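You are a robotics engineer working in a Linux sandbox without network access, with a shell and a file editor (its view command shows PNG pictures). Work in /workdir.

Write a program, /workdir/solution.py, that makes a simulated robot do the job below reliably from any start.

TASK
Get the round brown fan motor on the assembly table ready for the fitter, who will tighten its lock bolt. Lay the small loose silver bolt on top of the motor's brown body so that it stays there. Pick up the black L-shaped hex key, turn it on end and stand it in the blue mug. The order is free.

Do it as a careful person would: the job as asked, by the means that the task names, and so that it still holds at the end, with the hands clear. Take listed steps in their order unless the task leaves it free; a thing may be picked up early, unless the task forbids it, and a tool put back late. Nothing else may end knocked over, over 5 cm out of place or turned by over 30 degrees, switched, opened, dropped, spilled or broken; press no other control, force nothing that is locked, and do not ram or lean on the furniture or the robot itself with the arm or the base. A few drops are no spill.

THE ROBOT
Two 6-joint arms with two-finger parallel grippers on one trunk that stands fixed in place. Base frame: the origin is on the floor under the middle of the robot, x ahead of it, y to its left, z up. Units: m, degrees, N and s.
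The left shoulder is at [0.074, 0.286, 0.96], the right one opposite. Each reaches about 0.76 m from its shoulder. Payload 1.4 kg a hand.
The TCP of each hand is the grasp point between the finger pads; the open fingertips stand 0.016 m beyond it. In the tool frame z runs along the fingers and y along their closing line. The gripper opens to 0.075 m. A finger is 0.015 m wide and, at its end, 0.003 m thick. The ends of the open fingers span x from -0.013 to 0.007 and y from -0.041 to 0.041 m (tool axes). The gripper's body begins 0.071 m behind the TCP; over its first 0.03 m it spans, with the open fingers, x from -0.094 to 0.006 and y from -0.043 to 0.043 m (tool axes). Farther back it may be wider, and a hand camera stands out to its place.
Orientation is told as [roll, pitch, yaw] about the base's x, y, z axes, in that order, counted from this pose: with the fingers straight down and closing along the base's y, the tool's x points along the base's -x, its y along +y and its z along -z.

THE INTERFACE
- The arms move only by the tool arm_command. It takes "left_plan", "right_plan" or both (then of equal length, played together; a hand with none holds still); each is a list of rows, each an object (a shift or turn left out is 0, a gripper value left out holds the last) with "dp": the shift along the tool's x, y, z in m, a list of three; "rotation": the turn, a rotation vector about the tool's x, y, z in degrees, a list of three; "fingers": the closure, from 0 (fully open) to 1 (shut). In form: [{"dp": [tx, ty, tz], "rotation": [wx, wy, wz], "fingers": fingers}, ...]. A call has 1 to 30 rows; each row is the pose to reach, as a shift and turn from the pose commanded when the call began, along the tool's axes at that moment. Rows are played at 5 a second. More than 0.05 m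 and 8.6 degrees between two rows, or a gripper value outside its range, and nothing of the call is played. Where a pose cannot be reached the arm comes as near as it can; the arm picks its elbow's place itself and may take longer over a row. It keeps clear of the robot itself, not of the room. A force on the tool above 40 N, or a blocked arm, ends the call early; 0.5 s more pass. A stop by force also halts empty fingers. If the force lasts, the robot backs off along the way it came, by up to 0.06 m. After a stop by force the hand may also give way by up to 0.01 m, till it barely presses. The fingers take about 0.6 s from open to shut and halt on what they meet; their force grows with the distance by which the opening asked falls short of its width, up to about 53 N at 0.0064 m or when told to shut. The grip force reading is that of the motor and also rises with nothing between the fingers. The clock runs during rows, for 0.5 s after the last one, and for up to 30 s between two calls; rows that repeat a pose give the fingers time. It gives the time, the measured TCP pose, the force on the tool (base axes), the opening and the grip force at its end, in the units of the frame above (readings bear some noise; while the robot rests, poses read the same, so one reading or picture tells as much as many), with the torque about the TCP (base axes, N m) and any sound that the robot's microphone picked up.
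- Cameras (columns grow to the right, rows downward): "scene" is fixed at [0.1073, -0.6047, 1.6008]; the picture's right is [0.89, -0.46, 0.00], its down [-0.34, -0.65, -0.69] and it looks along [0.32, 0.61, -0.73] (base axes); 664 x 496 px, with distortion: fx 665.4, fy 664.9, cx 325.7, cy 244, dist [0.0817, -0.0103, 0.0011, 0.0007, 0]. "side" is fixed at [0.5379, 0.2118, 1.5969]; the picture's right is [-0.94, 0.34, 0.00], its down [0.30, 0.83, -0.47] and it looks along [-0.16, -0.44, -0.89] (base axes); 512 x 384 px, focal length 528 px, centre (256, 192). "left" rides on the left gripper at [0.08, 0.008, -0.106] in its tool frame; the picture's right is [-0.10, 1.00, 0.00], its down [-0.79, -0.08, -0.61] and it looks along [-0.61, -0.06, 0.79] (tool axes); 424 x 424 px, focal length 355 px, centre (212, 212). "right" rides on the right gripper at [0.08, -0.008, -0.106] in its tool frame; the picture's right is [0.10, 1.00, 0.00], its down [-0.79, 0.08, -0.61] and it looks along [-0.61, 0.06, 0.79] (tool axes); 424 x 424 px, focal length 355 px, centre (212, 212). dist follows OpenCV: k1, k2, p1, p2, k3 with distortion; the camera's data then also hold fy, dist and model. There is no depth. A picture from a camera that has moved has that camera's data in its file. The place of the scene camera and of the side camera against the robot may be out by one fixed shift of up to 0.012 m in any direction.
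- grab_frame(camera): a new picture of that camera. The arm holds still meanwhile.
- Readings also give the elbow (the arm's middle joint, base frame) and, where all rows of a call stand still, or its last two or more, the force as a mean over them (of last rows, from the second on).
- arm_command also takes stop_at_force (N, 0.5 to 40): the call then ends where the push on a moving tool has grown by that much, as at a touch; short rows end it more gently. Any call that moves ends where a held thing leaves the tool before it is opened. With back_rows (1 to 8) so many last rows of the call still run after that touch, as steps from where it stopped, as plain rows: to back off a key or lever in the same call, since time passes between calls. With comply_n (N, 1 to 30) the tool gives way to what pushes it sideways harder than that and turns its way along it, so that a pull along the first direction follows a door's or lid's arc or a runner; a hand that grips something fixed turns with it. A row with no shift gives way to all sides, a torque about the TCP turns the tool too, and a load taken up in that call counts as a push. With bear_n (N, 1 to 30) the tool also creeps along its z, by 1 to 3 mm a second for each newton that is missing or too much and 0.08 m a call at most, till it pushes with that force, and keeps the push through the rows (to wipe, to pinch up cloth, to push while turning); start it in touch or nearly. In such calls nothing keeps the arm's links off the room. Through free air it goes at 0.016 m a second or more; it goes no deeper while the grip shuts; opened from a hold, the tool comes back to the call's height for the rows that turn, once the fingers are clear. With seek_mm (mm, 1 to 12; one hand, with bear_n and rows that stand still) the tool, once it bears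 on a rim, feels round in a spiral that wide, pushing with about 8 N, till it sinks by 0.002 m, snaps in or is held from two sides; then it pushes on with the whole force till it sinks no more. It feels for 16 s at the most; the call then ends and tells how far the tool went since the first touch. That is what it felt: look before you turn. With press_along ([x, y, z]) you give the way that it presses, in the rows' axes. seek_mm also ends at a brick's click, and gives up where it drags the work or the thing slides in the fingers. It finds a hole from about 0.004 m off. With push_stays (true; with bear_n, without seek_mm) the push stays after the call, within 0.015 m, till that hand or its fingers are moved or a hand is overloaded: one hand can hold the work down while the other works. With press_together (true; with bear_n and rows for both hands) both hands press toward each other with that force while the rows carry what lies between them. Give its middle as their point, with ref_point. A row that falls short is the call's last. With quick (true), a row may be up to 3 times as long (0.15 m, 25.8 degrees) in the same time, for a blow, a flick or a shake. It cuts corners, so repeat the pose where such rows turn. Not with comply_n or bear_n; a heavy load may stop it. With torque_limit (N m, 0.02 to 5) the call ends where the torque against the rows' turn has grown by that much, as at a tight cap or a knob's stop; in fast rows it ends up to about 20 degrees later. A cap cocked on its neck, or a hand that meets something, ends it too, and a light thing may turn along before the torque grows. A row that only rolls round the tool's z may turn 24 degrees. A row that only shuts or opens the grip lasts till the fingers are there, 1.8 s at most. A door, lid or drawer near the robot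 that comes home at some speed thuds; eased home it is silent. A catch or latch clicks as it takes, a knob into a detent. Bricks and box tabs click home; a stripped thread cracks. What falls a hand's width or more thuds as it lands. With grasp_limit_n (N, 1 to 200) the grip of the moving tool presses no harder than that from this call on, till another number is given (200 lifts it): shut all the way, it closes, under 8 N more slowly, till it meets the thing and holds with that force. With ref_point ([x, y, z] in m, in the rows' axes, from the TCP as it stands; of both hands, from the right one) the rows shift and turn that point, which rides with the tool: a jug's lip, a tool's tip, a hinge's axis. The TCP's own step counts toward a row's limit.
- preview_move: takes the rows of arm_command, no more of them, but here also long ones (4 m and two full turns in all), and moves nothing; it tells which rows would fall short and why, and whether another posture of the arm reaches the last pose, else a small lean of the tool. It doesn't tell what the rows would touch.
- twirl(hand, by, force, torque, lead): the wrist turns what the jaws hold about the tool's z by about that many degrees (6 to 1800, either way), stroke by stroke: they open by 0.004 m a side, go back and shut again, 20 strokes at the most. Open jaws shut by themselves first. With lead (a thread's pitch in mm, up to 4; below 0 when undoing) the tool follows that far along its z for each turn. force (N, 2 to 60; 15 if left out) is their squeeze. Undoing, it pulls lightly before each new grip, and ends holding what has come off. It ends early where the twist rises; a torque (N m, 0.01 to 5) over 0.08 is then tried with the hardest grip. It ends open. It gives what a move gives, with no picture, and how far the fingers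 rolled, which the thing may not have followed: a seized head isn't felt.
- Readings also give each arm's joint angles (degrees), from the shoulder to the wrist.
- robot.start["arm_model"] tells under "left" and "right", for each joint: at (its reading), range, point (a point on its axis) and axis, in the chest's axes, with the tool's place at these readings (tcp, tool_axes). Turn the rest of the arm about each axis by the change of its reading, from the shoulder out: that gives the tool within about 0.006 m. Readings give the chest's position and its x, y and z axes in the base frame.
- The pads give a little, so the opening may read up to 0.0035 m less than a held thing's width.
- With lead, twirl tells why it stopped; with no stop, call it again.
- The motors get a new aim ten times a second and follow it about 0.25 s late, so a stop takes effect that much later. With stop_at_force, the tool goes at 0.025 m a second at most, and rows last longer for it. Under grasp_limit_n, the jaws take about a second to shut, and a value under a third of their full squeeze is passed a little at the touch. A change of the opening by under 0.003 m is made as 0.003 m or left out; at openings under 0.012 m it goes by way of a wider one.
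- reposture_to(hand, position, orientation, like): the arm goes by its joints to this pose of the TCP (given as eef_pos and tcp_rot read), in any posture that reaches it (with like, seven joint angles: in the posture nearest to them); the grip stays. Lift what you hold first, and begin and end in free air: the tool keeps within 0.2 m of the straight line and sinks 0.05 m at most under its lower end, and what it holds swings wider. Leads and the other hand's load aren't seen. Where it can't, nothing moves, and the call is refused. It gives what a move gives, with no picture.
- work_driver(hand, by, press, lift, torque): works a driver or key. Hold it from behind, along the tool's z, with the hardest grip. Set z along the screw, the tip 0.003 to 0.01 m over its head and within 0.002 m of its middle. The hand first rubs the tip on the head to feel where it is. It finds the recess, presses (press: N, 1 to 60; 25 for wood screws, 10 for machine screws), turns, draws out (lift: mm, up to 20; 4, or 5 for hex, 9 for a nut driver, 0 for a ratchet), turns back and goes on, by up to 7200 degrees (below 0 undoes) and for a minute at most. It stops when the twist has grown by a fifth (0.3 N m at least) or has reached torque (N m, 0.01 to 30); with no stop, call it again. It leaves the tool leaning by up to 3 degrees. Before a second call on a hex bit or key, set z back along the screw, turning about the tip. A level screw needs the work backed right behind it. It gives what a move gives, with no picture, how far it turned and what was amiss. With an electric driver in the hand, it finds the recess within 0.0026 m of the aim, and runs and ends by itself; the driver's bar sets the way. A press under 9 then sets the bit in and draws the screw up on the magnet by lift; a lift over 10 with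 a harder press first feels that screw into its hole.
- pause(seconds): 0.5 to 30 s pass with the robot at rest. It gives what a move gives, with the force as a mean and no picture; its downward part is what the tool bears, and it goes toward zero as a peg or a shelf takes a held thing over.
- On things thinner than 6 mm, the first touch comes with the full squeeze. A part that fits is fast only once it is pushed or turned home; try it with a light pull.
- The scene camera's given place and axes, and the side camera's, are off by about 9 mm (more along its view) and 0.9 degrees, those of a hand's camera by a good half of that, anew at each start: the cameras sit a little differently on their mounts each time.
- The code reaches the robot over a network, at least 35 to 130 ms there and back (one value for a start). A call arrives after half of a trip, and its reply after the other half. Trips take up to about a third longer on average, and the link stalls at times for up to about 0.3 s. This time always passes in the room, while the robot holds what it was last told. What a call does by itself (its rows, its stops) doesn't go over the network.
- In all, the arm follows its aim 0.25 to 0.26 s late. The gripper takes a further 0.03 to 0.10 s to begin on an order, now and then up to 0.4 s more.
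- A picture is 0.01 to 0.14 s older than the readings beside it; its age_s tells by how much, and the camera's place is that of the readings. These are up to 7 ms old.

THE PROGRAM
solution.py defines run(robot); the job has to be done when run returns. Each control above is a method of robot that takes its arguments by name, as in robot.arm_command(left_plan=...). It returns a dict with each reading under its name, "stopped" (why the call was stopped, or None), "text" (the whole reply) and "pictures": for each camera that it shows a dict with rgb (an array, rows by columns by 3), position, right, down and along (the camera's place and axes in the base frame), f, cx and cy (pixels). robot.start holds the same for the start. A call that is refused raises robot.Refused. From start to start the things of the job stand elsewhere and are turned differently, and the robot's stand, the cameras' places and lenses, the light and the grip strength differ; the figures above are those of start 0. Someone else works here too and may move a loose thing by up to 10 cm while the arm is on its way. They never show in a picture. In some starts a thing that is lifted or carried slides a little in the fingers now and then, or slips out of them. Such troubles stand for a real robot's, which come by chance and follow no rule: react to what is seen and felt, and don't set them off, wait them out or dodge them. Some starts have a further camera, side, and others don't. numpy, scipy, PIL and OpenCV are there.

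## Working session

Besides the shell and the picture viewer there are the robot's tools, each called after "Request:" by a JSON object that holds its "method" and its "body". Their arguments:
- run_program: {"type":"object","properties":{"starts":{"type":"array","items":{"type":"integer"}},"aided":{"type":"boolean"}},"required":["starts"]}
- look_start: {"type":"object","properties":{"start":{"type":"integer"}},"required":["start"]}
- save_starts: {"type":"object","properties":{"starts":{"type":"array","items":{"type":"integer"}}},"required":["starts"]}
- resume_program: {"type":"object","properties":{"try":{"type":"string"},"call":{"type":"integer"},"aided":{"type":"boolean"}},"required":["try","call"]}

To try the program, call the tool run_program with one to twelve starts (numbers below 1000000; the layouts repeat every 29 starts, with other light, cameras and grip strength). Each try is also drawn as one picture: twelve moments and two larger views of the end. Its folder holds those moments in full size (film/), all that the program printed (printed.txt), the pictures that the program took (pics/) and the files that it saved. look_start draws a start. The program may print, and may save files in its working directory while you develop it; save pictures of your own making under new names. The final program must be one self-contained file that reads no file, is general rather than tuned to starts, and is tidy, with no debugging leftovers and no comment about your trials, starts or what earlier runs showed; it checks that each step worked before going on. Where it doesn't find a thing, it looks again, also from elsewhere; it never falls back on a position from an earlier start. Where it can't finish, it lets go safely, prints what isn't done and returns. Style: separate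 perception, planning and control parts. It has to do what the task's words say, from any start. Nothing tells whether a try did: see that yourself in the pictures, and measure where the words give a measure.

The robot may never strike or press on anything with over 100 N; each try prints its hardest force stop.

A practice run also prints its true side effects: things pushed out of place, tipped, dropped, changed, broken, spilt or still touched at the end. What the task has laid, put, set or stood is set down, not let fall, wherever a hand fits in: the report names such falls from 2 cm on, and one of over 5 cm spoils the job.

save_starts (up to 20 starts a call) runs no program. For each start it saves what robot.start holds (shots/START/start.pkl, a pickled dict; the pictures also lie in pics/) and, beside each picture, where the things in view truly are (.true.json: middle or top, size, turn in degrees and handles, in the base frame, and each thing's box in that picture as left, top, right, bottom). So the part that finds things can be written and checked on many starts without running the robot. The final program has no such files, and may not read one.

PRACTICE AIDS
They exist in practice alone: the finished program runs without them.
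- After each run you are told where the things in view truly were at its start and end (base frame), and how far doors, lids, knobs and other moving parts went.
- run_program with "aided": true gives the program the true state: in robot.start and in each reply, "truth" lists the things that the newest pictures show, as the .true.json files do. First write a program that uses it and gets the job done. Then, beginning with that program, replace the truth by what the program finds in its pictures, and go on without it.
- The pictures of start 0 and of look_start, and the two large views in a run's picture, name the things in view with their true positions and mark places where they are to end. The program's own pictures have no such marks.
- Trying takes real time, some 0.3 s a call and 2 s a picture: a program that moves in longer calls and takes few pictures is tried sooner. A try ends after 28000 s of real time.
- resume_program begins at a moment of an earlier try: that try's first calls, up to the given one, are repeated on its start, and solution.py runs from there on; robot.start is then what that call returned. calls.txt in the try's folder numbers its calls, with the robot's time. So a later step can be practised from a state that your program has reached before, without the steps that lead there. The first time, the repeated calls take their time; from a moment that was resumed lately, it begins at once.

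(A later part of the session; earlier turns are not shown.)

View /workdir/view/a.png

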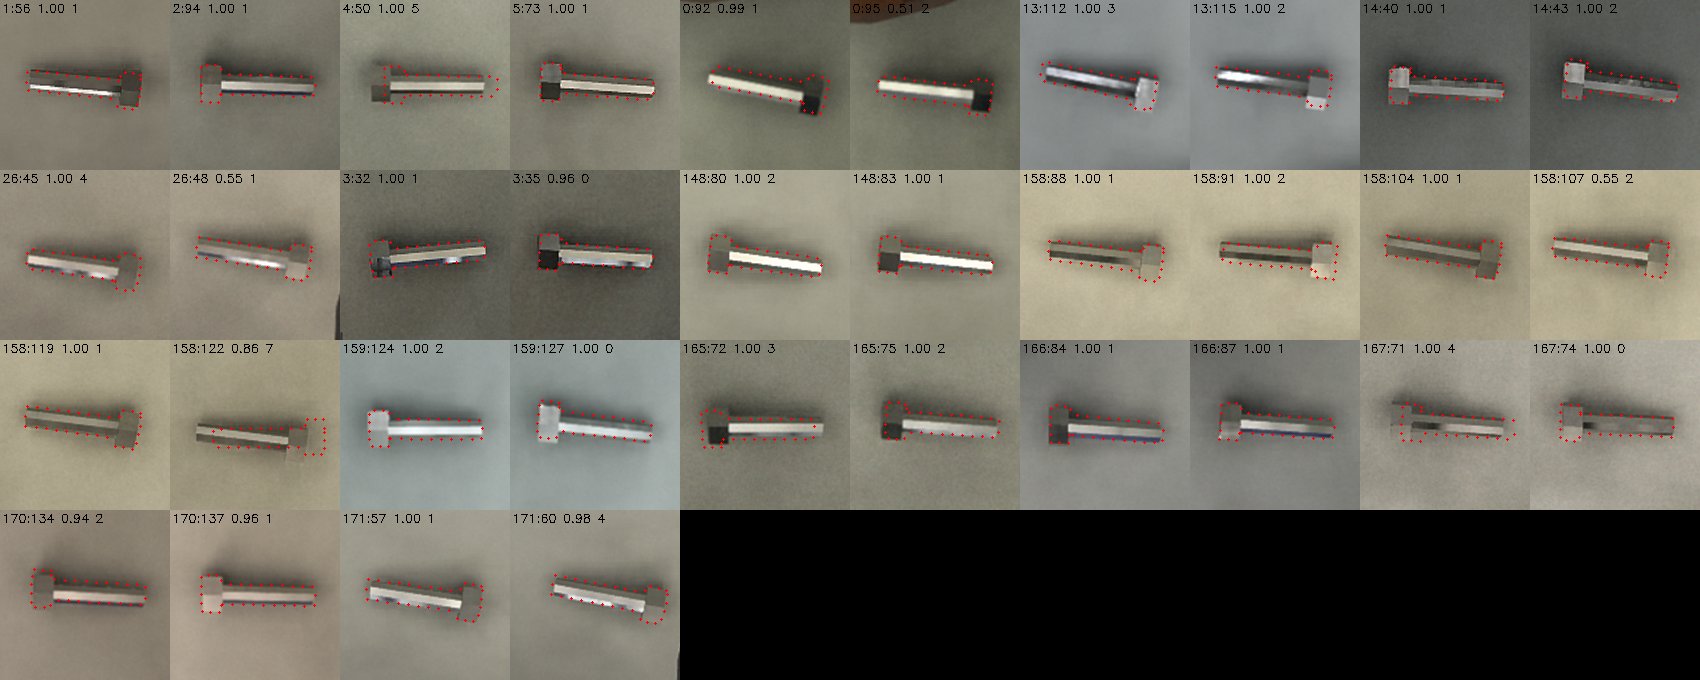

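```bash
cd /workdir; wc -l src/*.py; cat src/00_head.py src/10_geometry.py src/20_perception.py
```

```text
    42 src/00_head.py
   201 src/10_geometry.py
   565 src/20_perception.py
   139 src/30_calibration.py
   335 src/40_planning.py
   119 src/50_control.py
   199 src/55_tracking.py
   247 src/60_job.py
    69 src/dev_tail.py
    47 src/x1_tail.py
    76 src/x2_tail.py
    80 src/x3_tail.py
    70 src/x4_tail.py
    17 src/x5_tail.py
    49 src/xbase.py
  2255 total
"""Lay the loose bolt on the fan motor and stand the hex key in the blue mug.

Parts: geometry, perception, calibration, planning, control and the job itself.
Lengths are in metres and angles in degrees; places are in the base frame.
"""
from dataclasses import dataclass, field, replace
from typing import Callable

import cv2
import numpy as np
from scipy import ndimage
from scipy.optimize import least_squares
from scipy.spatial import cKDTree
from scipy.spatial.transform import Rotation

# ---------------------------------------------------------------------------
# Dimensions of the things, the table and the hand
# ---------------------------------------------------------------------------
TABLE_Z = 0.78
WORK_AREA = ((0.22, 0.80), (-0.62, 0.44))       # x and y range that is searched
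POST_AREA = ((0.40, 0.80), (0.08, 0.48))

MOTOR_PROFILE = ((0.062, 0.0056), (0.0718, 0.0262), (0.0718, 0.0312),
                 (0.0652, 0.0472), (0.0412, 0.057))  # (radius, height) of the body
MOTOR_RADIUS, MOTOR_HEIGHT, MOTOR_FLAT_RADIUS = 0.073, 0.057, 0.048
SHAFT_RADIUS, SHAFT_HEIGHT = 0.008, 0.115

MUG_PROFILE = ((0.0366, 0.0), (0.0399, 0.004), (0.0402, 0.067))
MUG_RADIUS, MUG_HEIGHT, MUG_FLOOR = 0.043, 0.080, 0.004
RIM_RADIUS, RIM_HEIGHT = 0.0431, 0.0785
MUG_HANDLE_REACH = 0.075

KEY_LONG, KEY_SHORT, KEY_RADIUS = 0.0922, 0.033, 0.0027   # legs from the corner
BOLT_LENGTH, BOLT_HEAD_LENGTH = 0.036, 0.006
BOLT_SHANK_RADIUS, BOLT_HEAD_RADIUS, BOLT_AXIS_HEIGHT = 0.0031, 0.0057, 0.004
POST_SIDE, TOTE_HEIGHT, STORES_HEIGHT = 0.036, 0.145, 0.18
REST_HEIGHT = {"motor": 0.0, "mug": 0.0, "key": KEY_RADIUS, "bolt": BOLT_AXIS_HEIGHT}

FULL_OPENING = 0.075
TIP_Z, TIP_X = 0.016, (-0.004, 0.006)           # end of a finger, tool frame
TIP_HALF_THICKNESS = 0.0017
FINGER_ENDS = np.array([[x, 0.0, TIP_Z] for x in TIP_X])
# ---------------------------------------------------------------------------
# Geometry
# ---------------------------------------------------------------------------
UP = np.array([0.0, 0.0, 1.0])
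FINGERS_DOWN = np.diag([-1.0, 1.0, -1.0])


def turn(vector):
    """Rotation matrix of a rotation vector (or of many) given in degrees."""
    vector = np.radians(np.asarray(vector, float))
    half_turns = np.linalg.norm(vector, axis=-1)[..., None, None] / np.pi
    cross = np.cross(np.eye(3), vector[..., None, :])
    return np.eye(3) + np.sinc(half_turns) * cross + np.sinc(half_turns / 2) ** 2 / 2 * cross @ cross


def turned(matrix, vector):
    return np.einsum("...ij,...j->...i", matrix, vector)


def turn_of(matrix):
    """Rotation vector, in degrees, of a rotation matrix."""
    return np.degrees(Rotation.from_matrix(matrix).as_rotvec())


def level(angle):
    """Horizontal unit vector (or vectors) at this angle from the base's x."""
    angle = np.radians(angle)
    return np.stack([np.cos(angle), np.sin(angle), np.zeros_like(angle)], -1)


def bearing(vector):
    return np.degrees(np.arctan2(vector[..., 1], vector[..., 0]))


def wrap(angle):
    return (angle + 180.0) % 360.0 - 180.0


def gap(a, b):
    """Horizontal distance between two places."""
    return float(np.hypot(a[0] - b[0], a[1] - b[1]))


def tool_axes(yaw, lean):
    """Tool axes with a level closing line; with lean > 0 the fingers point towards yaw."""
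    yaw, lean = np.broadcast_arrays(np.asarray(yaw, float), np.radians(lean))
    ahead, sine, cosine = level(yaw), np.sin(lean)[..., None], np.cos(lean)[..., None]
    return np.stack([-cosine * ahead - sine * UP, level(yaw + 90.0), sine * ahead - cosine * UP], -1)


def ring(radius, height, count=48):
    return level(np.arange(count) * 360.0 / count) * radius + UP * height


def combinations(*choices):
    """Flat arrays that together run through every combination of the choices."""
    return [grid.ravel() for grid in np.meshgrid(*choices, indexing="ij")]


@dataclass
class Pose:
    """A place of the TCP with the yaw and lean of the tool, or an array of such poses."""
    point: np.ndarray
    yaw: float
    lean: float

    @property
    def axes(self):
        return tool_axes(self.yaw, self.lean)

    def __getitem__(self, index):
        return Pose(self.point[index], self.yaw[index], self.lean[index])

    def shifted(self, shift):
        return Pose(self.point + shift, self.yaw, self.lean)

    def raised(self, height):
        return self.shifted(UP * height)

    @staticmethod
    def carrying(tool_point, place, yaw, lean):
        """The pose that brings a point of the tool frame to a place."""
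        return Pose(place - turned(tool_axes(yaw, lean), tool_point), yaw, lean)

    @staticmethod
    def along(waypoints, shift, angle):
        """Poses on the straight lines from the first waypoint on, at most this far apart."""
        corners = np.array([np.r_[pose.point, pose.yaw, pose.lean] for pose in waypoints])
        steps = []
        for start, end in zip(corners, corners[1:]):
            count = 1 + int(max(np.linalg.norm((end - start)[:3]) / shift, np.linalg.norm((end - start)[3:]) / angle))
            steps.append(np.linspace(start, end, count + 1)[1:])
        steps = np.concatenate(steps)
        return Pose(steps[:, :3], steps[:, 3], steps[:, 4])


class Camera:
    """A pinhole camera, or an array of them; the columns of axes are right, down and along."""

    def __init__(self, position, axes, focal, centre, distortion=None):
        self.position, self.axes = position, axes
        self.focal, self.centre, self.distortion = focal, centre, distortion

    @staticmethod
    def of(picture):
        axes = np.column_stack([picture[name] for name in ("right", "down", "along")])
        return Camera(np.array(picture["position"], float), Rotation.from_matrix(axes).as_matrix(),
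                      np.array([picture["f"], picture.get("fy", picture["f"])]),
                      np.array([picture["cx"], picture["cy"]]), picture.get("dist"))

    def placed(self, position, axes):
        return Camera(position, axes, self.focal, self.centre, self.distortion)

    def depth(self, points):
        return (points - self.position) @ self.axes[:, 2]

    def project(self, points):
        if self.axes.ndim == 2:
            local = (points - self.position) @ self.axes
        else:
            local = turned(np.swapaxes(self.axes, -1, -2), points - self.position)
        depth = np.maximum(local[..., 2], 1e-4)
        x, y = local[..., 0] / depth, local[..., 1] / depth
        if self.distortion is not None:
            k1, k2, p1, p2, k3 = self.distortion
            r = np.minimum(x * x + y * y, 1.0)
            gain = 1 + r * (k1 + r * (k2 + r * k3))
            x, y = (x * gain + 2 * p1 * x * y + p2 * (r + 2 * x * x),
                    y * gain + 2 * p2 * x * y + p1 * (r + 2 * y * y))
        return np.stack([x, y], -1) * self.focal + self.centre


class Posture:
    """An arm's joint angles, and a point and the direction of each joint's axis, for one or many poses."""

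    def __init__(self, tcp, joints, pivots, directions, slack):
        self.tcp, self.joints, self.pivots, self.directions, self.slack = tcp, joints, pivots, directions, slack

    def slopes(self):
        """Shift (m) and turn (degrees) of the tool for a degree of each joint."""
        return np.radians(np.cross(self.directions, self.tcp - self.pivots).T), self.directions.T


class Kinematics:
    """An arm with a swing joint, three parallel joints, a tilt and a roll, solved in closed form."""
    JOINTS = [0, 1, 3, 4, 5, 6]
    LEAST_BEND = 15.0

    def __init__(self, start, hand):
        model, chest = start["arm_model"][hand], np.array(start["chest position"])
        readings, ranges, pivots, directions = (np.array(model[name])[self.JOINTS]
                                                for name in ("at", "range", "point", "axis"))
        tcp, tool = np.array(model["tcp"]), np.array(model["tool_axes"]).T
        wrist = pivots[5] + directions[5] * ((pivots[4] - pivots[5]) @ directions[5])
        self.base, self.wrist = pivots[0] + chest, tool.T @ (wrist - tcp)
        swing = bearing(wrist - pivots[0])
        chain = (np.array([*pivots[1:4], wrist]) - pivots[0]) @ np.column_stack([level(swing), UP])
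        self.shoulder, self.links = chain[0], np.linalg.norm(np.diff(chain, axis=0), axis=1)
        angles, _, own_directions = self.solve(tcp + chest, tool)
        signs = np.sign((own_directions * directions).sum(1))
        self.low, self.high = np.sort(angles[:, None] + signs[:, None] * (ranges - readings[:, None])).T
        self.low[2] = max(self.low[2], self.LEAST_BEND)

    def solve(self, points, axes):
        wrist, along = points + axes @ self.wrist - self.base, axes[..., 2]
        swing = bearing(wrist)
        out, side = level(swing), level(swing + 90.0)

        def link(length, dip):
            return length * (np.cos(dip)[..., None] * out - np.sin(dip)[..., None] * UP)

        def dip_of(vector):
            return np.arctan2(-vector[..., 2], (vector * out).sum(-1))

        upper, fore, last = self.links
        shoulder, hand_dip = self.shoulder[0] * out + self.shoulder[1] * UP, dip_of(along)
        knuckle = wrist - link(last, hand_dip)
        span = np.linalg.norm(knuckle - shoulder, axis=-1)
        bend = np.arccos(np.clip((span ** 2 - upper ** 2 - fore ** 2) / (2 * upper * fore), -1, 1))
        upper_dip = dip_of(knuckle - shoulder) - np.arctan2(fore * np.sin(bend), upper + fore * np.cos(bend))
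        sideways = np.einsum("...i,...ij->...j", side, axes)
        angles = np.degrees(np.stack([np.radians(swing), upper_dip, bend, hand_dip - upper_dip - bend,
                                      np.arcsin(np.clip(sideways[..., 2], -1, 1)),
                                      np.arctan2(sideways[..., 0], sideways[..., 1])], -1))
        pivots = np.stack([0 * wrist, shoulder, shoulder + link(upper, upper_dip), knuckle, wrist, wrist], -2)
        directions = np.stack([0 * side + UP, side, side, side, np.cross(link(1.0, hand_dip), side), along], -2)
        return angles, pivots + self.base, directions

    def facing(self, place):
        """Direction of a place as seen from the arm's base."""
        return bearing(place - self.base)

    def unwound(self, yaw, place):
        """The yaw, by whole turns, nearest to the direction in which the arm reaches."""
        return self.facing(place) + wrap(yaw - self.facing(place))

    def posture(self, points, axes):
        """slack is the angle left to the nearest joint limit; it is negative out of reach."""
        angles, pivots, directions = self.solve(points, axes)
        return Posture(points, angles, pivots, directions,
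                       np.minimum(angles - self.low, self.high - angles).min(-1))
# ---------------------------------------------------------------------------
# Perception
# ---------------------------------------------------------------------------
@dataclass
class Thing:
    """Something seen in a picture.

    place is the foot of the motor's or mug's axis, the corner of the key or the
    middle of the bolt. heading points along the key's long leg, the bolt's shank
    or the mug's handle; side tells on which side the key's short leg lies. marks
    are points of the thing's own frame with their pixels, and distance is that of
    the first mark from the camera, where the thing's size tells it.
    """
    name: str
    place: np.ndarray
    heading: float = None
    side: int = 1
    score: float = 0.0
    marks: list = field(default_factory=list)
    distance: float = None


def middle_of(thing):
    return thing.place + KEY_LONG / 2 * level(thing.heading) if thing.name == "key" else thing.place


def points_of(thing):
    """Points along the lying key, from the corner to the tip and then along the short leg, or along the bolt."""
    if thing.name == "bolt":
        along, across = np.linspace(-0.013, 0.013, 3), np.zeros(3)
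    else:
        along, across = np.r_[np.linspace(0.0, KEY_LONG, 6), 0, 0], np.r_[np.zeros(6), 0.5, 1] * KEY_SHORT * thing.side
    heading = np.asarray(thing.heading)[..., None]
    return thing.place[..., None, :] + along[:, None] * level(heading) + across[:, None] * level(heading + 90.0)


def seen_anew(thing, old, new):
    """Where a thing is if the camera that saw it was truly the new one."""
    height = thing.marks[0][0] if thing.distance else np.zeros(3)
    ends = thing.place + height + [np.zeros(3), 0.03 * level(thing.heading or 0.0)]
    rays = (ends - old.position) @ old.axes @ new.axes.T
    if thing.distance:
        return replace(thing, place=new.position + rays[0] - height)
    ends = new.position + rays * (thing.place[2] - new.position[2]) / rays[:, 2:]
    return replace(thing, place=ends[0], heading=bearing(ends[1] - ends[0]))


class View:
    """A colour-balanced picture with its camera and the pixels that the hand leaves free."""

    def __init__(self, rgb, camera, hidden=None):
        self.camera = camera
        self.free = np.ones(rgb.shape[:2], np.float32)
        if hidden is not None:
            self.free[hidden] = 0.0
        colour = rgb.astype(np.float32)
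        top, bottom = colour.max(2), colour.min(2)
        grey = (top - bottom < 0.3 * top) & (top > 55) & (top < 245) & (self.free > 0)
        if grey.sum() > 500:
            tint = np.median(colour[grey] / colour[grey].mean(1, keepdims=True), axis=0)
            colour /= tint
        self.colour = colour
        self.light = colour.max(2)
        smooth = cv2.GaussianBlur(colour, (0, 0), 0.8)
        red, green, blue = smooth.transpose(2, 0, 1)
        self.redness = (red - green) / (red + green + 10)
        self.blueness = (blue - np.maximum(red, green)) / (blue + red + 10)
        self.tinted = (smooth.max(2) - smooth.min(2)) / (smooth.max(2) + 10)

    def at_pixels(self, image, pixels):
        flat = pixels.reshape(-1, 2)
        values = ndimage.map_coordinates(image, [flat[:, 1], flat[:, 0]], order=1, mode="constant")
        return values.reshape(pixels.shape[:-1])

    def at(self, image, points):
        return self.at_pixels(image, self.camera.project(points))

    def pixel_size(self, point):
        return float(self.camera.depth(point) / self.camera.focal[0])


class PlanView:
    """A view resampled on a level grid; the first index runs along heading, the second to its left."""

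    def __init__(self, view, origin, extent, step, heading=0.0):
        self.step = step
        self.first, self.second = (np.arange(low, high + step / 2, step) for low, high in extent)
        self.points = (origin + self.first[:, None, None] * level(heading)
                       + self.second[None, :, None] * level(heading + 90.0))
< truncated lines 350-571 >
...image, anchors[anchor, None] + pattern(along, across, angles[angle], plan.step)).mean(1)

    stem = (straight[anchor, angle] * mean_of(table, long_leg[:, None], [-0.009, 0.009])
            - 0.5 * mean_of(dark, KEY_LONG - lead + np.array([0.010, 0.016]), 0)
            - 0.5 * mean_of(dark, -lead - np.array([0.008, 0.014]), 0))
    short_leg = np.linspace(0.010, KEY_SHORT - 0.004, 4)
    scores = np.array([0.6 * stem + 0.4 * mean_of(wide, -lead, side * short_leg)
                       * (0.5 + 0.5 * mean_of(table, [[-lead - 0.009], [-lead + 0.009]], side * short_leg))
                       for side in (-1, 1)])
    side, best = np.unravel_index(np.argmax(scores), scores.shape)
    if scores[side, best] < 0.62:
        return None
    heading = angles[angle[best]]
    corner = plan.points[tuple(anchors[anchor[best]])] - lead * level(heading)
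    key = Thing("key", corner, heading, 2 * int(side) - 1, float(scores[side, best]))
    return follow_key(view, key) or replace(key, marks=[(np.zeros(3), view.camera.project(corner))])


def trace_leg(view, corner, heading, length):
    """Centre line of a leg of the key as a point and a heading, and its end if that is in sight; or None."""
    plan = PlanView(view, corner, [(0.009, length + 0.020), (-0.009, 0.009)], 0.0004, heading)
    light = plan.of(view.light)
    flank = np.minimum(light[:, :4].mean(1), light[:, -4:].mean(1))
    dark = np.clip((0.75 - light / (flank[:, None] + 1)) / 0.25, 0, 1)
    width = dark.sum(1) * plan.step
    clear = plan.free.all(1) & (flank > 0.6 * np.percentile(flank, 80))
    solid = clear & (width > 0.003) & (width < 0.011)
    used = solid & (plan.first < length - 0.006)
    if used.sum() < 12:
        return None
    middle = (dark @ plan.second) / (dark.sum(1) + 1e-9)
    for _ in range(3):
        slant, offset = np.polyfit(plan.first[used], middle[used], 1)
        misses = np.abs(middle - slant * plan.first - offset)
        used &= misses < max(0.0004, 2.5 * np.median(misses[used]))
    point, heading = corner + offset * level(heading + 90.0), heading + np.degrees(np.arctan(slant))
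    last = np.flatnonzero(solid & (misses < 0.002)).max(initial=0)
    if last + 12 >= len(width) or not clear[last - 5:last + 12].all() or width[last + 6:last + 12].max() > 0.001:
        return point, heading, None
    reach = plan.first[last - 5] + plan.step * (np.minimum(width[last - 5:last + 12] / np.median(width[used]), 1).sum() - 0.5)
    sight = point + reach * level(heading) - view.camera.position
    reach -= 0.6 * KEY_RADIUS * abs(sight @ level(heading) / sight[2])
    return point, heading, point + reach * level(heading)


def follow_key(view, key):
    """The key near where it was, from its long leg and at least one of its ends."""
    for _ in range(2):
        long_leg = trace_leg(view, key.place, key.heading, KEY_LONG)
        if long_leg is None:
            return None
        point, heading, tip = long_leg
        short_leg = trace_leg(view, key.place, heading + 90.0 * key.side, KEY_SHORT)
        marks = []
        if short_leg:
            middle = short_leg[0] + 0.018 * level(short_leg[1])
            corner = point + ((middle - point) @ level(heading)) * level(heading)
            marks.append((np.zeros(3), view.camera.project(corner)))
        elif tip is not None:
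            corner = tip - KEY_LONG * level(heading)
        else:
            return None
        if tip is not None and abs(gap(tip, corner) / KEY_LONG - 1) < 0.12:
            marks.append((np.array([KEY_LONG, 0.0, 0.0]), view.camera.project(tip)))
        key = replace(key, place=corner, heading=wrap(heading), marks=marks)
    return key


# --- bolt ------------------------------------------------------------------
def contrast_map(view, plan):
    """How much each cell differs in brightness from its wider surroundings."""
    light = plan.of(view.colour).mean(2)
    usual = cv2.medianBlur(np.clip(light, 0, 255).astype(np.uint8), plan.cells(0.03)).astype(np.float32)
    return np.abs(light - usual) / (usual + 10)


def find_bolt(view, near=None, search=0.15):
    """The bolt lying on the table: a short, colourless bar of shine and shade from which no edge runs on."""
    plan = search_area(view, BOLT_AXIS_HEIGHT, 0.0015, near, search)
    contrast = cv2.blur(contrast_map(view, plan), (3, 3)) * plan.free
    metal = np.clip((contrast - 0.04) / 0.14, 0, 1) * (plan.of(view.tinted) < 0.22)
    table = np.where(plan.free, table_like(view, plan) * np.clip((0.27 - contrast) / 0.2, 0, 1), 0.7)
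    anchors = np.argwhere((cv2.blur(metal, (plan.cells(0.012),) * 2) > 0.2) & in_work_area(plan.points)
                          & (cv2.blur(table, (plan.cells(0.06),) * 2) > 0.45))
    if len(anchors) == 0:
        return None
    anchors = anchors[::1 + len(anchors) // 5000]
    angles, along = np.arange(0.0, 180.0, 10.0), np.linspace(-0.015, 0.015, 7)
    bar = plan.lookup(metal, anchors[:, None, None] + pattern(along[:, None], [-0.0015, 0.0015], angles, plan.step))
    bar = 0.6 * bar.mean(2) + 0.4 * np.sort(bar, axis=2)[..., :5].mean(2)
    angles, bar = angles[bar.argmax(1)], bar.max(1)

    def values(image, along, across):
        return plan.lookup(image, anchors[:, None] + pattern(along, across, angles, plan.step))

    light = plan.of(view.light)
    in_sight = ndimage.minimum_filter(plan.free, 5)
    edges = ndimage.gaussian_gradient_magnitude(np.log(light + 10), 1.0) * in_sight
    fence = ring(1.0, 0.0, 80)[:, :2].T * [[0.031], [0.019]]
    running_on = values(edges, *fence).max(1) / (values(cv2.dilate(edges, np.ones((5, 5))), along, 0).mean(1) + 1e-6)
    black = values(light < 0.42 * np.median(light[table > 0.45]), along, 0).mean(1)
    alone = values(table, *fence).mean(1) ** 3 * np.clip((0.55 - running_on) / 0.3, 0, 1)
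    scores = bar * alone * (1 - 0.6 * black) * np.where(values(in_sight, *fence).all(1), 1.0, 0.55)
    best = int(np.argmax(scores))
    if scores[best] < 0.25:
        return None
    return refine_bolt(view, Thing("bolt", plan.points[tuple(anchors[best])], angles[best], score=float(scores[best])))


def bolt_outline(camera, place, heading):
    """Points on the outline of a lying bolt, with their outward normals in the picture."""
    circle = ring(1.0, 0.0, 12)[:, [2, 0, 1]]
    axes = turn([0, 0, heading]) @ turn([0, 4.0, 0])
    neck = BOLT_HEAD_LENGTH - BOLT_LENGTH / 2
    parts = []
    for ends, radius, count in (((-BOLT_LENGTH / 2, neck), BOLT_HEAD_RADIUS, 26),
                                ((neck, BOLT_LENGTH / 2), BOLT_SHANK_RADIUS, 44)):
        body = np.concatenate([circle * radius + [end, 0, 0] for end in ends]) @ axes.T + place
        parts.append((*outline_of(camera, body, count), cv2.convexHull(camera.project(body).astype(np.float32))))
    points, normals = [], []
    for (own, normal, _), (_, _, other) in zip(parts, parts[::-1]):
        outside = [cv2.pointPolygonTest(other, tuple(map(float, pixel)), False) < 0 for pixel in camera.project(own)]
        points.append(own[outside])
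        normals.append(normal[outside])
    return np.concatenate(points), np.concatenate(normals)


def refine_bolt(view, bolt, reach=0.005):
    """Shift, turn and scale the bolt's outline onto the outermost sharp edges; its shadow has only soft ones."""
    light = np.log(cv2.GaussianBlur(view.colour.mean(2), (0, 0), 0.8) + 10)
    slopes = [cv2.Sobel(light, cv2.CV_32F, *order, scale=0.125) for order in ((1, 0), (0, 1))]
    slopes = [slope - cv2.GaussianBlur(slope, (0, 0), 2.0) for slope in slopes]
    beyond = max(0.002 / view.pixel_size(bolt.place), 4.0)

    def sharpness(pixels, normals):
        across = sum(view.at_pixels(slope, pixels) * normals[:, k] for k, slope in enumerate(slopes))
        return np.tanh(np.abs(across) / 0.025).mean(1)

    def best_near(place, heading, scale, step, swing, growth):
        shifts = np.stack(np.meshgrid(*[np.arange(-5, 6) * step] * 2, [0.0]), -1).reshape(-1, 3)
        best = (-1.0,)
        for angle in heading + swing:
            points, normals = bolt_outline(view.camera, place, angle)
            for size in scale * growth:
                pixels = view.camera.project(place + size * (points - place) + shifts[:, None])
                scores = sharpness(pixels, normals) - sharpness(pixels + beyond * normals, normals)
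                best = max(best, (scores.max(), tuple(place + shifts[np.argmax(scores)]), angle, size))
        return best

    fits = [best_near(bolt.place, bolt.heading + flip, 1.0, reach / 5, np.arange(-12.0, 13.0, 4.0),
                      np.array([0.94, 1.0, 1.06])) for flip in (0.0, 180.0)]
    _, place, heading, _ = max(best_near(np.array(place), heading, size, 0.0003, np.arange(-3.0, 3.1, 1.0),
                                         np.array([0.97, 1.0, 1.03])) for _, place, heading, size in fits)
    place = np.array(place)
    return replace(bolt, place=place, heading=wrap(heading), marks=[(np.zeros(3), view.camera.project(place))])


# --- furniture -------------------------------------------------------------
def post_evidence(view, feet):
    """For each place, how much the view shows a pale bar with two upright edges standing there."""
    sight = (feet - view.camera.position) * [1, 1, 0]
    sight /= np.linalg.norm(sight, axis=1, keepdims=True)
    across = np.cross(UP, sight)
    half_width = POST_SIDE / 2 * np.abs(across).sum(1, keepdims=True)
    light = np.log(cv2.GaussianBlur(view.colour.mean(2), (0, 0), 0.8) + 10)
    slope = np.dstack([cv2.Sobel(light, cv2.CV_32F, *order, scale=0.125) * view.free for order in ((1, 0), (0, 1))])
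    pale = ((view.tinted < 0.25) & (view.light > 0.5 * np.percentile(view.light, 70))).astype(np.float32)

    def at(image, points):
        pixels = np.clip(view.camera.project(points), -1e4, 1e4).astype(np.float32)
        return cv2.remap(image, pixels, None, cv2.INTER_LINEAR)

    def bar(heights):
        """How well both edges show at these heights, how pale it is between them, and how much is in sight."""
        axis = feet + heights[:, None, None] * UP
        upward = view.camera.project(axis + 0.01 * UP) - view.camera.project(axis)
        normal = upward[..., ::-1] * [1, -1] / (np.linalg.norm(upward, axis=-1, keepdims=True) + 1e-9)
        seen, sides = at(view.free, axis), []
        for side in (-1, 1):
            steep = np.max([np.abs((at(slope, axis + side * across * (half_width + play)) * normal).sum(-1))
                            for play in np.linspace(-0.003, 0.003, 5)], axis=0)
            sides.append((np.clip((steep - 0.008) / 0.025, 0, 1) * seen).sum(0) / (seen.sum(0) + 0.3))
        return np.minimum(*sides), (at(pale, axis) * seen).sum(0) / (seen.sum(0) + 1e-9), seen.mean(0)

    low, low_pale, low_seen = bar(np.linspace(0.008, 0.05, 5))
    high, high_pale, high_seen = bar(np.linspace(0.06, 0.26, 11))
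    below = bar(np.linspace(-0.06, -0.025, 4))[0]
    return 0.6 * high * high_pale * np.minimum(high_seen / 0.3, 1) + 0.4 * low * low_pale * low_seen * (1 - below)


def find_post(views):
    """The shelf's post, where the evidence of all views meets."""
    feet = np.column_stack(combinations(*(np.arange(low, high, 0.004) for low, high in POST_AREA), [TABLE_Z]))
    scores = sum((post_evidence(view, feet) for view in views), np.zeros(len(feet)))
    best = int(np.argmax(scores))
    return Thing("post", feet[best], score=float(scores[best])) if scores[best] > 0.6 else None


def find_bare_table(view):
    """Cells in the middle of a stretch of bare table."""
    plan = search_area(view, 0.0, 0.005, None, None)
    return plan.points[cv2.blur(table_like(view, plan).astype(np.float32), (plan.cells(0.06),) * 2) > 0.85]


def find_tote(view, mug):
    """Cells of the table under the big blue tote: blue is seen both at their foot and at the tote's height."""
    blue = cv2.morphologyEx((view.blueness > 0.15).astype(np.float32), cv2.MORPH_CLOSE, np.ones((5, 5))) * view.free
    foot, top = (search_area(view, height, 0.015, None, None) for height in (0.02, TOTE_HEIGHT - 0.02))
    cells = foot.points[(foot.of(blue) > 0.5) & (top.of(blue) > 0.5) & foot.free & top.free]
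    return cells if mug is None else cells[np.linalg.norm((cells - mug.place)[:, :2], axis=1) > 0.13]


def follow(view, thing):
    """The thing as a close view shows it, if it is still about where it was."""
    if thing.name == "key":
        return follow_key(view, thing)
    seen = find_bolt(view, thing.place, 0.05) if thing.name == "bolt" else fit_round_thing(view, thing.name, thing.place)
    return seen if seen and seen.score > 0.25 and gap(seen.place, thing.place) < 0.02 else None


FINDERS = {"motor": find_motor, "mug": find_mug, "key": find_key, "bolt": find_bolt}
LEAST_SCORE = {"motor": 0.4, "mug": 0.4, "key": 0.7, "bolt": 0.5}      # where the thing is expected
SURE_SCORE = {"motor": 0.55, "mug": 0.5, "key": 0.8, "bolt": 0.65}        # anywhere on the table


# --- results ---------------------------------------------------------------
def bolt_on_motor(view, motor):
    """How clearly a colourless bar of the bolt's length lies on the motor's flat top (0 to 1)."""
    plan = PlanView(view, motor.place + UP * (MOTOR_HEIGHT + BOLT_AXIS_HEIGHT), [(-0.07, 0.07)] * 2, 0.001)
    redness = plan.of(view.redness)
    radius = np.hypot(plan.first[:, None], plan.second)
    paint = np.percentile(redness[radius < MOTOR_FLAT_RADIUS], 70)
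    bare = np.clip((0.75 - redness / max(paint, 0.05)) / 0.3, 0, 1) * plan.free
    shaft = np.concatenate([ring(SHAFT_RADIUS + 0.002, height, 12) for height in (MOTOR_HEIGHT, SHAFT_HEIGHT)])
    hidden = np.zeros(view.free.shape, np.float32)
    cv2.fillConvexPoly(hidden, cv2.convexHull(np.rint(view.camera.project(motor.place + shaft)).astype(np.int32)), 1.0)
    bare = np.where(plan.of(hidden) > 0, 0.3, bare) * (radius < MOTOR_FLAT_RADIUS + 0.014)
    anchors = np.argwhere((bare > 0.2) & (radius < MOTOR_FLAT_RADIUS))
    if len(anchors) == 0:
        return 0.0
    bar = pattern(np.linspace(-0.016, 0.016, 17)[:, None], [-0.001, 0.001], np.arange(0.0, 180.0, 6.0), plan.step)
    return float(plan.lookup(bare, anchors[:, None, None] + bar).mean(2).max())


def key_in_mug(view, mug):
    """How clearly a thin dark line runs down from the rim into the mug (0 to 1)."""
    tops, feet = ring(RIM_RADIUS - 0.005, RIM_HEIGHT - 0.005, 120), np.r_[np.zeros((1, 3)), ring(0.02, 0.0, 8)]
    shares = np.linspace(0.0, 0.4, 9)[:, None, None, None]
    lines = mug.place + tops[:, None] + shares * (feet + UP * MUG_FLOOR - tops[:, None])
    across = np.cross(lines[-1] - lines[0], lines[0] - view.camera.position)
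    across /= np.linalg.norm(across, axis=-1, keepdims=True)
    light = np.log(cv2.GaussianBlur(view.colour[..., 0], (0, 0), 0.8) + 10)
    flanks = np.minimum(view.at(light, lines - 0.006 * across), view.at(light, lines + 0.006 * across))
    dark = np.clip((flanks - view.at(light, lines) - 0.15) / 0.4, 0, 1) * view.at(view.free, lines)
    return float(dark.mean(0).max())
```

```bash
cd /workdir; sed -n 85,330p src/20_perception.py
```

```text
    def __init__(self, view, origin, extent, step, heading=0.0):
        self.step = step
        self.first, self.second = (np.arange(low, high + step / 2, step) for low, high in extent)
        self.points = (origin + self.first[:, None, None] * level(heading)
                       + self.second[None, :, None] * level(heading + 90.0))
        self.pixels = np.clip(view.camera.project(self.points), -1e4, 1e4).astype(np.float32)
        self.free = self.of(view.free, cv2.BORDER_CONSTANT) > 0.99

    def of(self, image, border=cv2.BORDER_REPLICATE):
        return cv2.remap(image, self.pixels[..., 0], self.pixels[..., 1], cv2.INTER_LINEAR, borderMode=border)

    def cells(self, length):
        """The odd number of cells nearest to a length."""
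        return 2 * int(length / self.step / 2) + 1

    def disc(self, diameter):
        return cv2.getStructuringElement(cv2.MORPH_ELLIPSE, (self.cells(diameter),) * 2)

    def lookup(self, image, cells):
        index = np.rint(cells).astype(int)
        return image[np.clip(index[..., 0], 0, image.shape[0] - 1), np.clip(index[..., 1], 0, image.shape[1] - 1)]


def search_area(view, height, step, near, radius):
    """Plan view of the whole work area, or of the surroundings of a place."""
    if near is None:
        return PlanView(view, UP * (TABLE_Z + height), WORK_AREA, step)
    return PlanView(view, np.array([near[0], near[1], TABLE_Z + height]), [(-radius, radius)] * 2, step)


def in_work_area(points):
    low, high = np.transpose(WORK_AREA)
    return ((points[..., :2] >= low) & (points[..., :2] <= high)).all(-1)


def table_like(view, plan):
    """Cells that are as pale and colourless as the bare table."""
    light, plain = plan.of(view.light), (plan.of(view.tinted) < 0.13) & plan.free
    if plain.sum() < 50:
        return plain
    usual = np.percentile(light[plain], 65)
    return plain & (light > 0.55 * usual) & (light < 1.6 * usual)


def pattern(along, across, angles, step):
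    """Cell offsets of a set of points, for each of the angles."""
    along, across = np.broadcast_arrays(np.asarray(along, float), np.asarray(across, float))
    return (along.ravel()[:, None] * level(angles)[:, None, :2]
            + across.ravel()[:, None] * level(angles + 90.0)[:, None, :2]) / step


# --- fingers ---------------------------------------------------------------
def finger_outline(opening, side):
    """Outline of one finger as the hand camera sees it, in the tool frame."""
    outline = np.array([[-0.085, 0.0, -0.060], [-0.051, 0.0, -0.046], [-0.037, 0.0, -0.036],
                        [-0.017, 0.0, 0.0], [-0.004, 0.0, 0.0143], [0.006, 0.0004, 0.016],
                        [0.006, 0.003, 0.016], [0.0055, 0.0082, -0.010], [0.0055, 0.020, -0.038],
                        [0.0055, 0.030, -0.062], [-0.040, 0.060, -0.090]])
    return (outline + [0.0, opening / 2, 0.0]) * [1, side, 1]


def fingertip(side):
    return np.array([TIP_X[1], side * (FULL_OPENING / 2 + TIP_HALF_THICKNESS), TIP_Z])


def hand_mask(mount, opening, shape, margin):
    """Pixels hidden by the fingers and the gripper's body; mount is the camera in the tool frame."""
    mask = np.zeros(shape, np.uint8)
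    for side in (-1, 1):
        cv2.fillPoly(mask, [np.rint(mount.project(finger_outline(opening, side))).astype(np.int32)], 1)
    body = np.array([[-0.002, -0.2, -0.058], [-0.002, 0.2, -0.058], [0.0, 0.2, -0.11], [0.0, -0.2, -0.11]])
    cv2.fillPoly(mask, [np.rint(mount.project(body)).astype(np.int32)], 1)
    return cv2.dilate(mask, cv2.getStructuringElement(cv2.MORPH_ELLIPSE, (2 * margin + 1,) * 2)) > 0


def find_fingertip(rgb, mount, side):
    """Pixel of the tip of a fully open finger, or None where it does not stand out."""
    light = np.log(cv2.GaussianBlur(rgb.max(2).astype(np.float32), (0, 0), 0.6) + 10)
    size, apex, reach, fine = 45, np.array([22, 10]), 42, 8
    expected = mount.project(fingertip(side))
    corners = mount.project(finger_outline(FULL_OPENING, side)) - expected + apex
    shape = np.zeros((size * fine, size * fine), np.float32)
    cv2.fillPoly(shape, [np.rint((corners + 0.5) * fine - 0.5).astype(np.int32)], 1.0)
    shape = cv2.resize(shape, (size, size), interpolation=cv2.INTER_AREA)
    left, top = np.maximum(np.rint(expected).astype(int) - apex - reach, 0)
    match = cv2.matchTemplate(light[top:top + size + 2 * reach, left:left + size + 2 * reach], 1.0 - shape,
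                              cv2.TM_CCOEFF_NORMED)
    _, best, _, (u, v) = cv2.minMaxLoc(match[1:-1, 1:-1])
    if best < 0.91:
        return None
    nudge = [(line[0] - line[2]) / (2 * (line[0] - 2 * line[1] + line[2]) - 1e-9)
             for line in (match[v + 1, u:u + 3], match[v:v + 3, u + 1])]
    return np.array([left + u + 1, top + v + 1]) + apex + nudge


# --- motor and mug ---------------------------------------------------------
def outline_of(camera, points, count):
    """Evenly spread points on the outline of a convex body, with outward normals in the picture."""
    pixels = camera.project(points)
    hull = cv2.convexHull(pixels.astype(np.float32), returnPoints=False)[:, 0]
    hull = np.r_[hull, hull[0]]
    sides = np.diff(pixels[hull], axis=0)
    lengths = np.linalg.norm(sides, axis=1) + 1e-9
    run = np.r_[0.0, np.cumsum(lengths)]
    stations = (np.arange(count) + 0.5) * run[-1] / count
    index = np.searchsorted(run, stations) - 1
    share = ((stations - run[index]) / lengths[index])[:, None]
    normals = sides[index, ::-1] * [1, -1] / lengths[index, None]
    return points[hull[index]] * (1 - share) + points[hull[index + 1]] * share, normals


@dataclass
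class Contour:
    """Points of a thing where an image falls outwards (order 1) or has a dark line (order 2)."""
    points: np.ndarray
    normals: np.ndarray
    image: np.ndarray
    least: float
    order: int = 1

    def search(self, view, reach):
        """Offset of the best match along each normal, whether it is a clear one, and whether the point is in sight."""
        offsets = np.arange(-reach - 2.5, reach + 2.51, 0.5)
        track = view.camera.project(self.points)[:, None] + self.normals[:, None] * offsets[None, :, None]
        free = ndimage.minimum_filter1d(view.at_pixels(view.free, track), 11, axis=1) > 0.99
        match = (ndimage.gaussian_filter1d(view.at_pixels(self.image, track), 2.0, axis=1, order=self.order)
                 * (-5.0) ** self.order * free)
        peak = 5 + np.argmax((match * (1 - 0.4 * (offsets / (reach + 2.5)) ** 2))[:, 5:-5], axis=1)
        before, at, after = (match[np.arange(len(match)), peak + k] for k in (-1, 0, 1))
        nudge = np.clip((before - after) / np.minimum(2 * (before - 2 * at + after), -1e-9), -0.5, 0.5)
        return offsets[peak] + 0.5 * nudge, (at > self.least) & (before > 0) & (after > 0), free[:, len(offsets) // 2]


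def motor_contours(view, place):
    body = np.concatenate([ring(radius, height) for radius, height in MOTOR_PROFILE]) + place
    excess = view.colour[..., 0] - view.colour[..., 1]
    inside = view.at(excess, place + ring(0.05, 0.055, 24))
    return [Contour(*outline_of(view.camera, body, 90), excess / max(np.percentile(inside, 70), 8.0), 0.2)]


def mug_contours(view, place):
    """The blue wall against the table, and the black bead of the rim."""
    body = np.concatenate([ring(radius, height) for radius, height in MUG_PROFILE]) + place
    points, normals = outline_of(view.camera, body, 70)
    low = points[:, 2] < place[2] + MUG_PROFILE[-1][1] - 0.004
    wall = Contour(points[low], normals[low], (view.colour[..., 2] - view.colour[..., 0]) / 60.0, 0.12)
    points, normals = outline_of(view.camera, place + ring(RIM_RADIUS, RIM_HEIGHT), 60)
    sight = view.camera.position - points
    shown = (sight[:, 2] > 0.01) | (((points - place) * sight)[:, :2].sum(1) > 0)
    return [wall, Contour(points[shown], normals[shown], np.log(view.light + 15), 0.3, 2)]


def fit_round_thing(view, name, place):
    """Move the motor or the mug till its contours match the picture; its score is the share of them that do."""
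    contours_of, middle = (motor_contours, UP * 0.035) if name == "motor" else (mug_contours, UP * 0.045)
    pixel, prior = view.pixel_size(place + middle), np.diag(1 / np.array([0.05, 0.05, 0.008]) ** 2)
    for reach in (0.016, 0.010, 0.006, 0.003, 0.003):
        if view.camera.depth(place + middle) < 0.06:
            return None
        reach = max(reach / pixel, 2.5)
        found = [(contour.points, contour.normals, *contour.search(view, reach)) for contour in contours_of(view, place)]
        points, normals, offsets, strong, seen = map(np.concatenate, zip(*found))
        if strong.sum() < 12:
            return None
        pixels = view.camera.project(points)
        slope = np.column_stack([((view.camera.project(points + 1e-4 * axis) - pixels) * normals).sum(1) / 1e-4
                                 for axis in np.eye(3)])
        shift, tolerance = np.zeros(3), max(reach / 4, 0.7)
        for _ in range(6):
            weight = strong / (1 + ((offsets - slope @ shift) / tolerance) ** 2) / 4
            shift = np.linalg.solve(slope.T @ (slope * weight[:, None]) + prior,
                                    slope.T @ (weight * offsets) + prior @ UP * (TABLE_Z - place[2]))
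        place = place + shift
    matched = strong & (np.abs(offsets - slope @ shift) < max(1.2, 0.0015 / pixel))
    if abs(place[2] - TABLE_Z) > 0.04:
        return None
    return Thing(name, place, score=float(matched.sum() / (0.6 * seen.sum() + 0.4 * len(seen))),
                 marks=[(middle, view.camera.project(place + middle))],
                 distance=float(np.linalg.norm(place + middle - view.camera.position)))


def find_round_thing(view, name, painted, radius, near, search):
    """The motor or the mug: a patch of its paint of the right size, then the fit of its outline."""
    plan = search_area(view, 0.04, 0.004, near, search + 0.1)
    paint = ((plan.of(painted.astype(np.float32)) > 0.5) & plan.free).astype(np.float32)
    inner, apart, outer = (cv2.filter2D(paint, -1, plan.disc(2 * radius + margin).astype(np.float32),
                                        borderType=cv2.BORDER_CONSTANT) for margin in (0.0, 0.10, 0.18))
    cover = (inner - (outer - apart)) / plan.disc(2 * radius).sum()
    starts = [] if near is None else [np.r_[near[:2], TABLE_Z]]
    for _ in range(2):
        cell = np.unravel_index(np.argmax(cover), cover.shape)
        if cover[cell] > 0.06:
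            cv2.circle(cover, (int(cell[1]), int(cell[0])), plan.cells(1.5 * radius), 0.0, -1)
            spot = np.r_[plan.points[cell][:2], TABLE_Z]
            starts += [spot + step * level(bearing(spot - view.camera.position)) for step in (0.0, 0.02, -0.02)]
    fits = [fit_round_thing(view, name, start) for start in starts]
    return max(filter(None, fits), key=lambda thing: thing.score, default=None)


def find_motor(view, near=None, search=0.15):
    return find_round_thing(view, "motor", view.redness > 0.09, MOTOR_RADIUS, near, search)


def find_mug(view, near=None, search=0.15):
    return find_round_thing(view, "mug", view.blueness > 0.15, MUG_RADIUS, near, search)


# --- hex key ---------------------------------------------------------------
def find_key(view, near=None, search=0.2):
    """The key lying on the table: a thin dark L with pale table on both sides."""
    plan = search_area(view, KEY_RADIUS, 0.0015, near, search)
    light = plan.of(view.light)
    behind = cv2.morphologyEx(light, cv2.MORPH_CLOSE, plan.disc(0.017))
    dark = np.clip((1 - light / (behind + 5) - 0.2) / 0.3, 0, 1) * plan.free
    wide = np.where(plan.free, cv2.dilate(dark, np.ones((3, 3))), 0.3)
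    table = np.where(plan.free, table_like(view, plan) * (1 - dark), 0.4)
    anchors = np.argwhere((dark > 0.5) & (cv2.blur(table, (plan.cells(0.025),) * 2) > 0.3))
    if len(anchors) == 0:
        return None
    anchors = anchors[::1 + len(anchors) // 4000]
    angles, lead = np.arange(0.0, 360.0, 2.0), 0.010
    long_leg = np.linspace(0.0, KEY_LONG - lead - 0.006, 9)
    straight = plan.lookup(wide, anchors[:, None, None] + pattern(long_leg, 0, angles, plan.step)).mean(2)
    anchor, angle = np.unravel_index(np.argsort(-straight, axis=None)[:3000], straight.shape)

    def mean_of(image, along, across):
        return plan.lookup(image, anchors[anchor, None] + pattern(along, across, angles[angle], plan.step)).mean(1)

    stem = (straight[anchor, angle] * mean_of(table, long_leg[:, None], [-0.009, 0.009])
            - 0.5 * mean_of(dark, KEY_LONG - lead + np.array([0.010, 0.016]), 0)
            - 0.5 * mean_of(dark, -lead - np.array([0.008, 0.014]), 0))
    short_leg = np.linspace(0.010, KEY_SHORT - 0.004, 4)
    scores = np.array([0.6 * stem + 0.4 * mean_of(wide, -lead, side * short_leg)
                       * (0.5 + 0.5 * mean_of(table, [[-lead - 0.009], [-lead + 0.009]], side * short_leg))
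                       for side in (-1, 1)])
    side, best = np.unravel_index(np.argmax(scores), scores.shape)
    if scores[side, best] < 0.62:
        return None
    heading = angles[angle[best]]
    corner = plan.points[tuple(anchors[anchor[best]])] - lead * level(heading)
    key = Thing("key", corner, heading, 2 * int(side) - 1, float(scores[side, best]))
    return follow_key(view, key) or replace(key, marks=[(np.zeros(3), view.camera.project(corner))])


def trace_leg(view, corner, heading, length):
    """Centre line of a leg of the key as a point and a heading, and its end if that is in sight; or None."""
```

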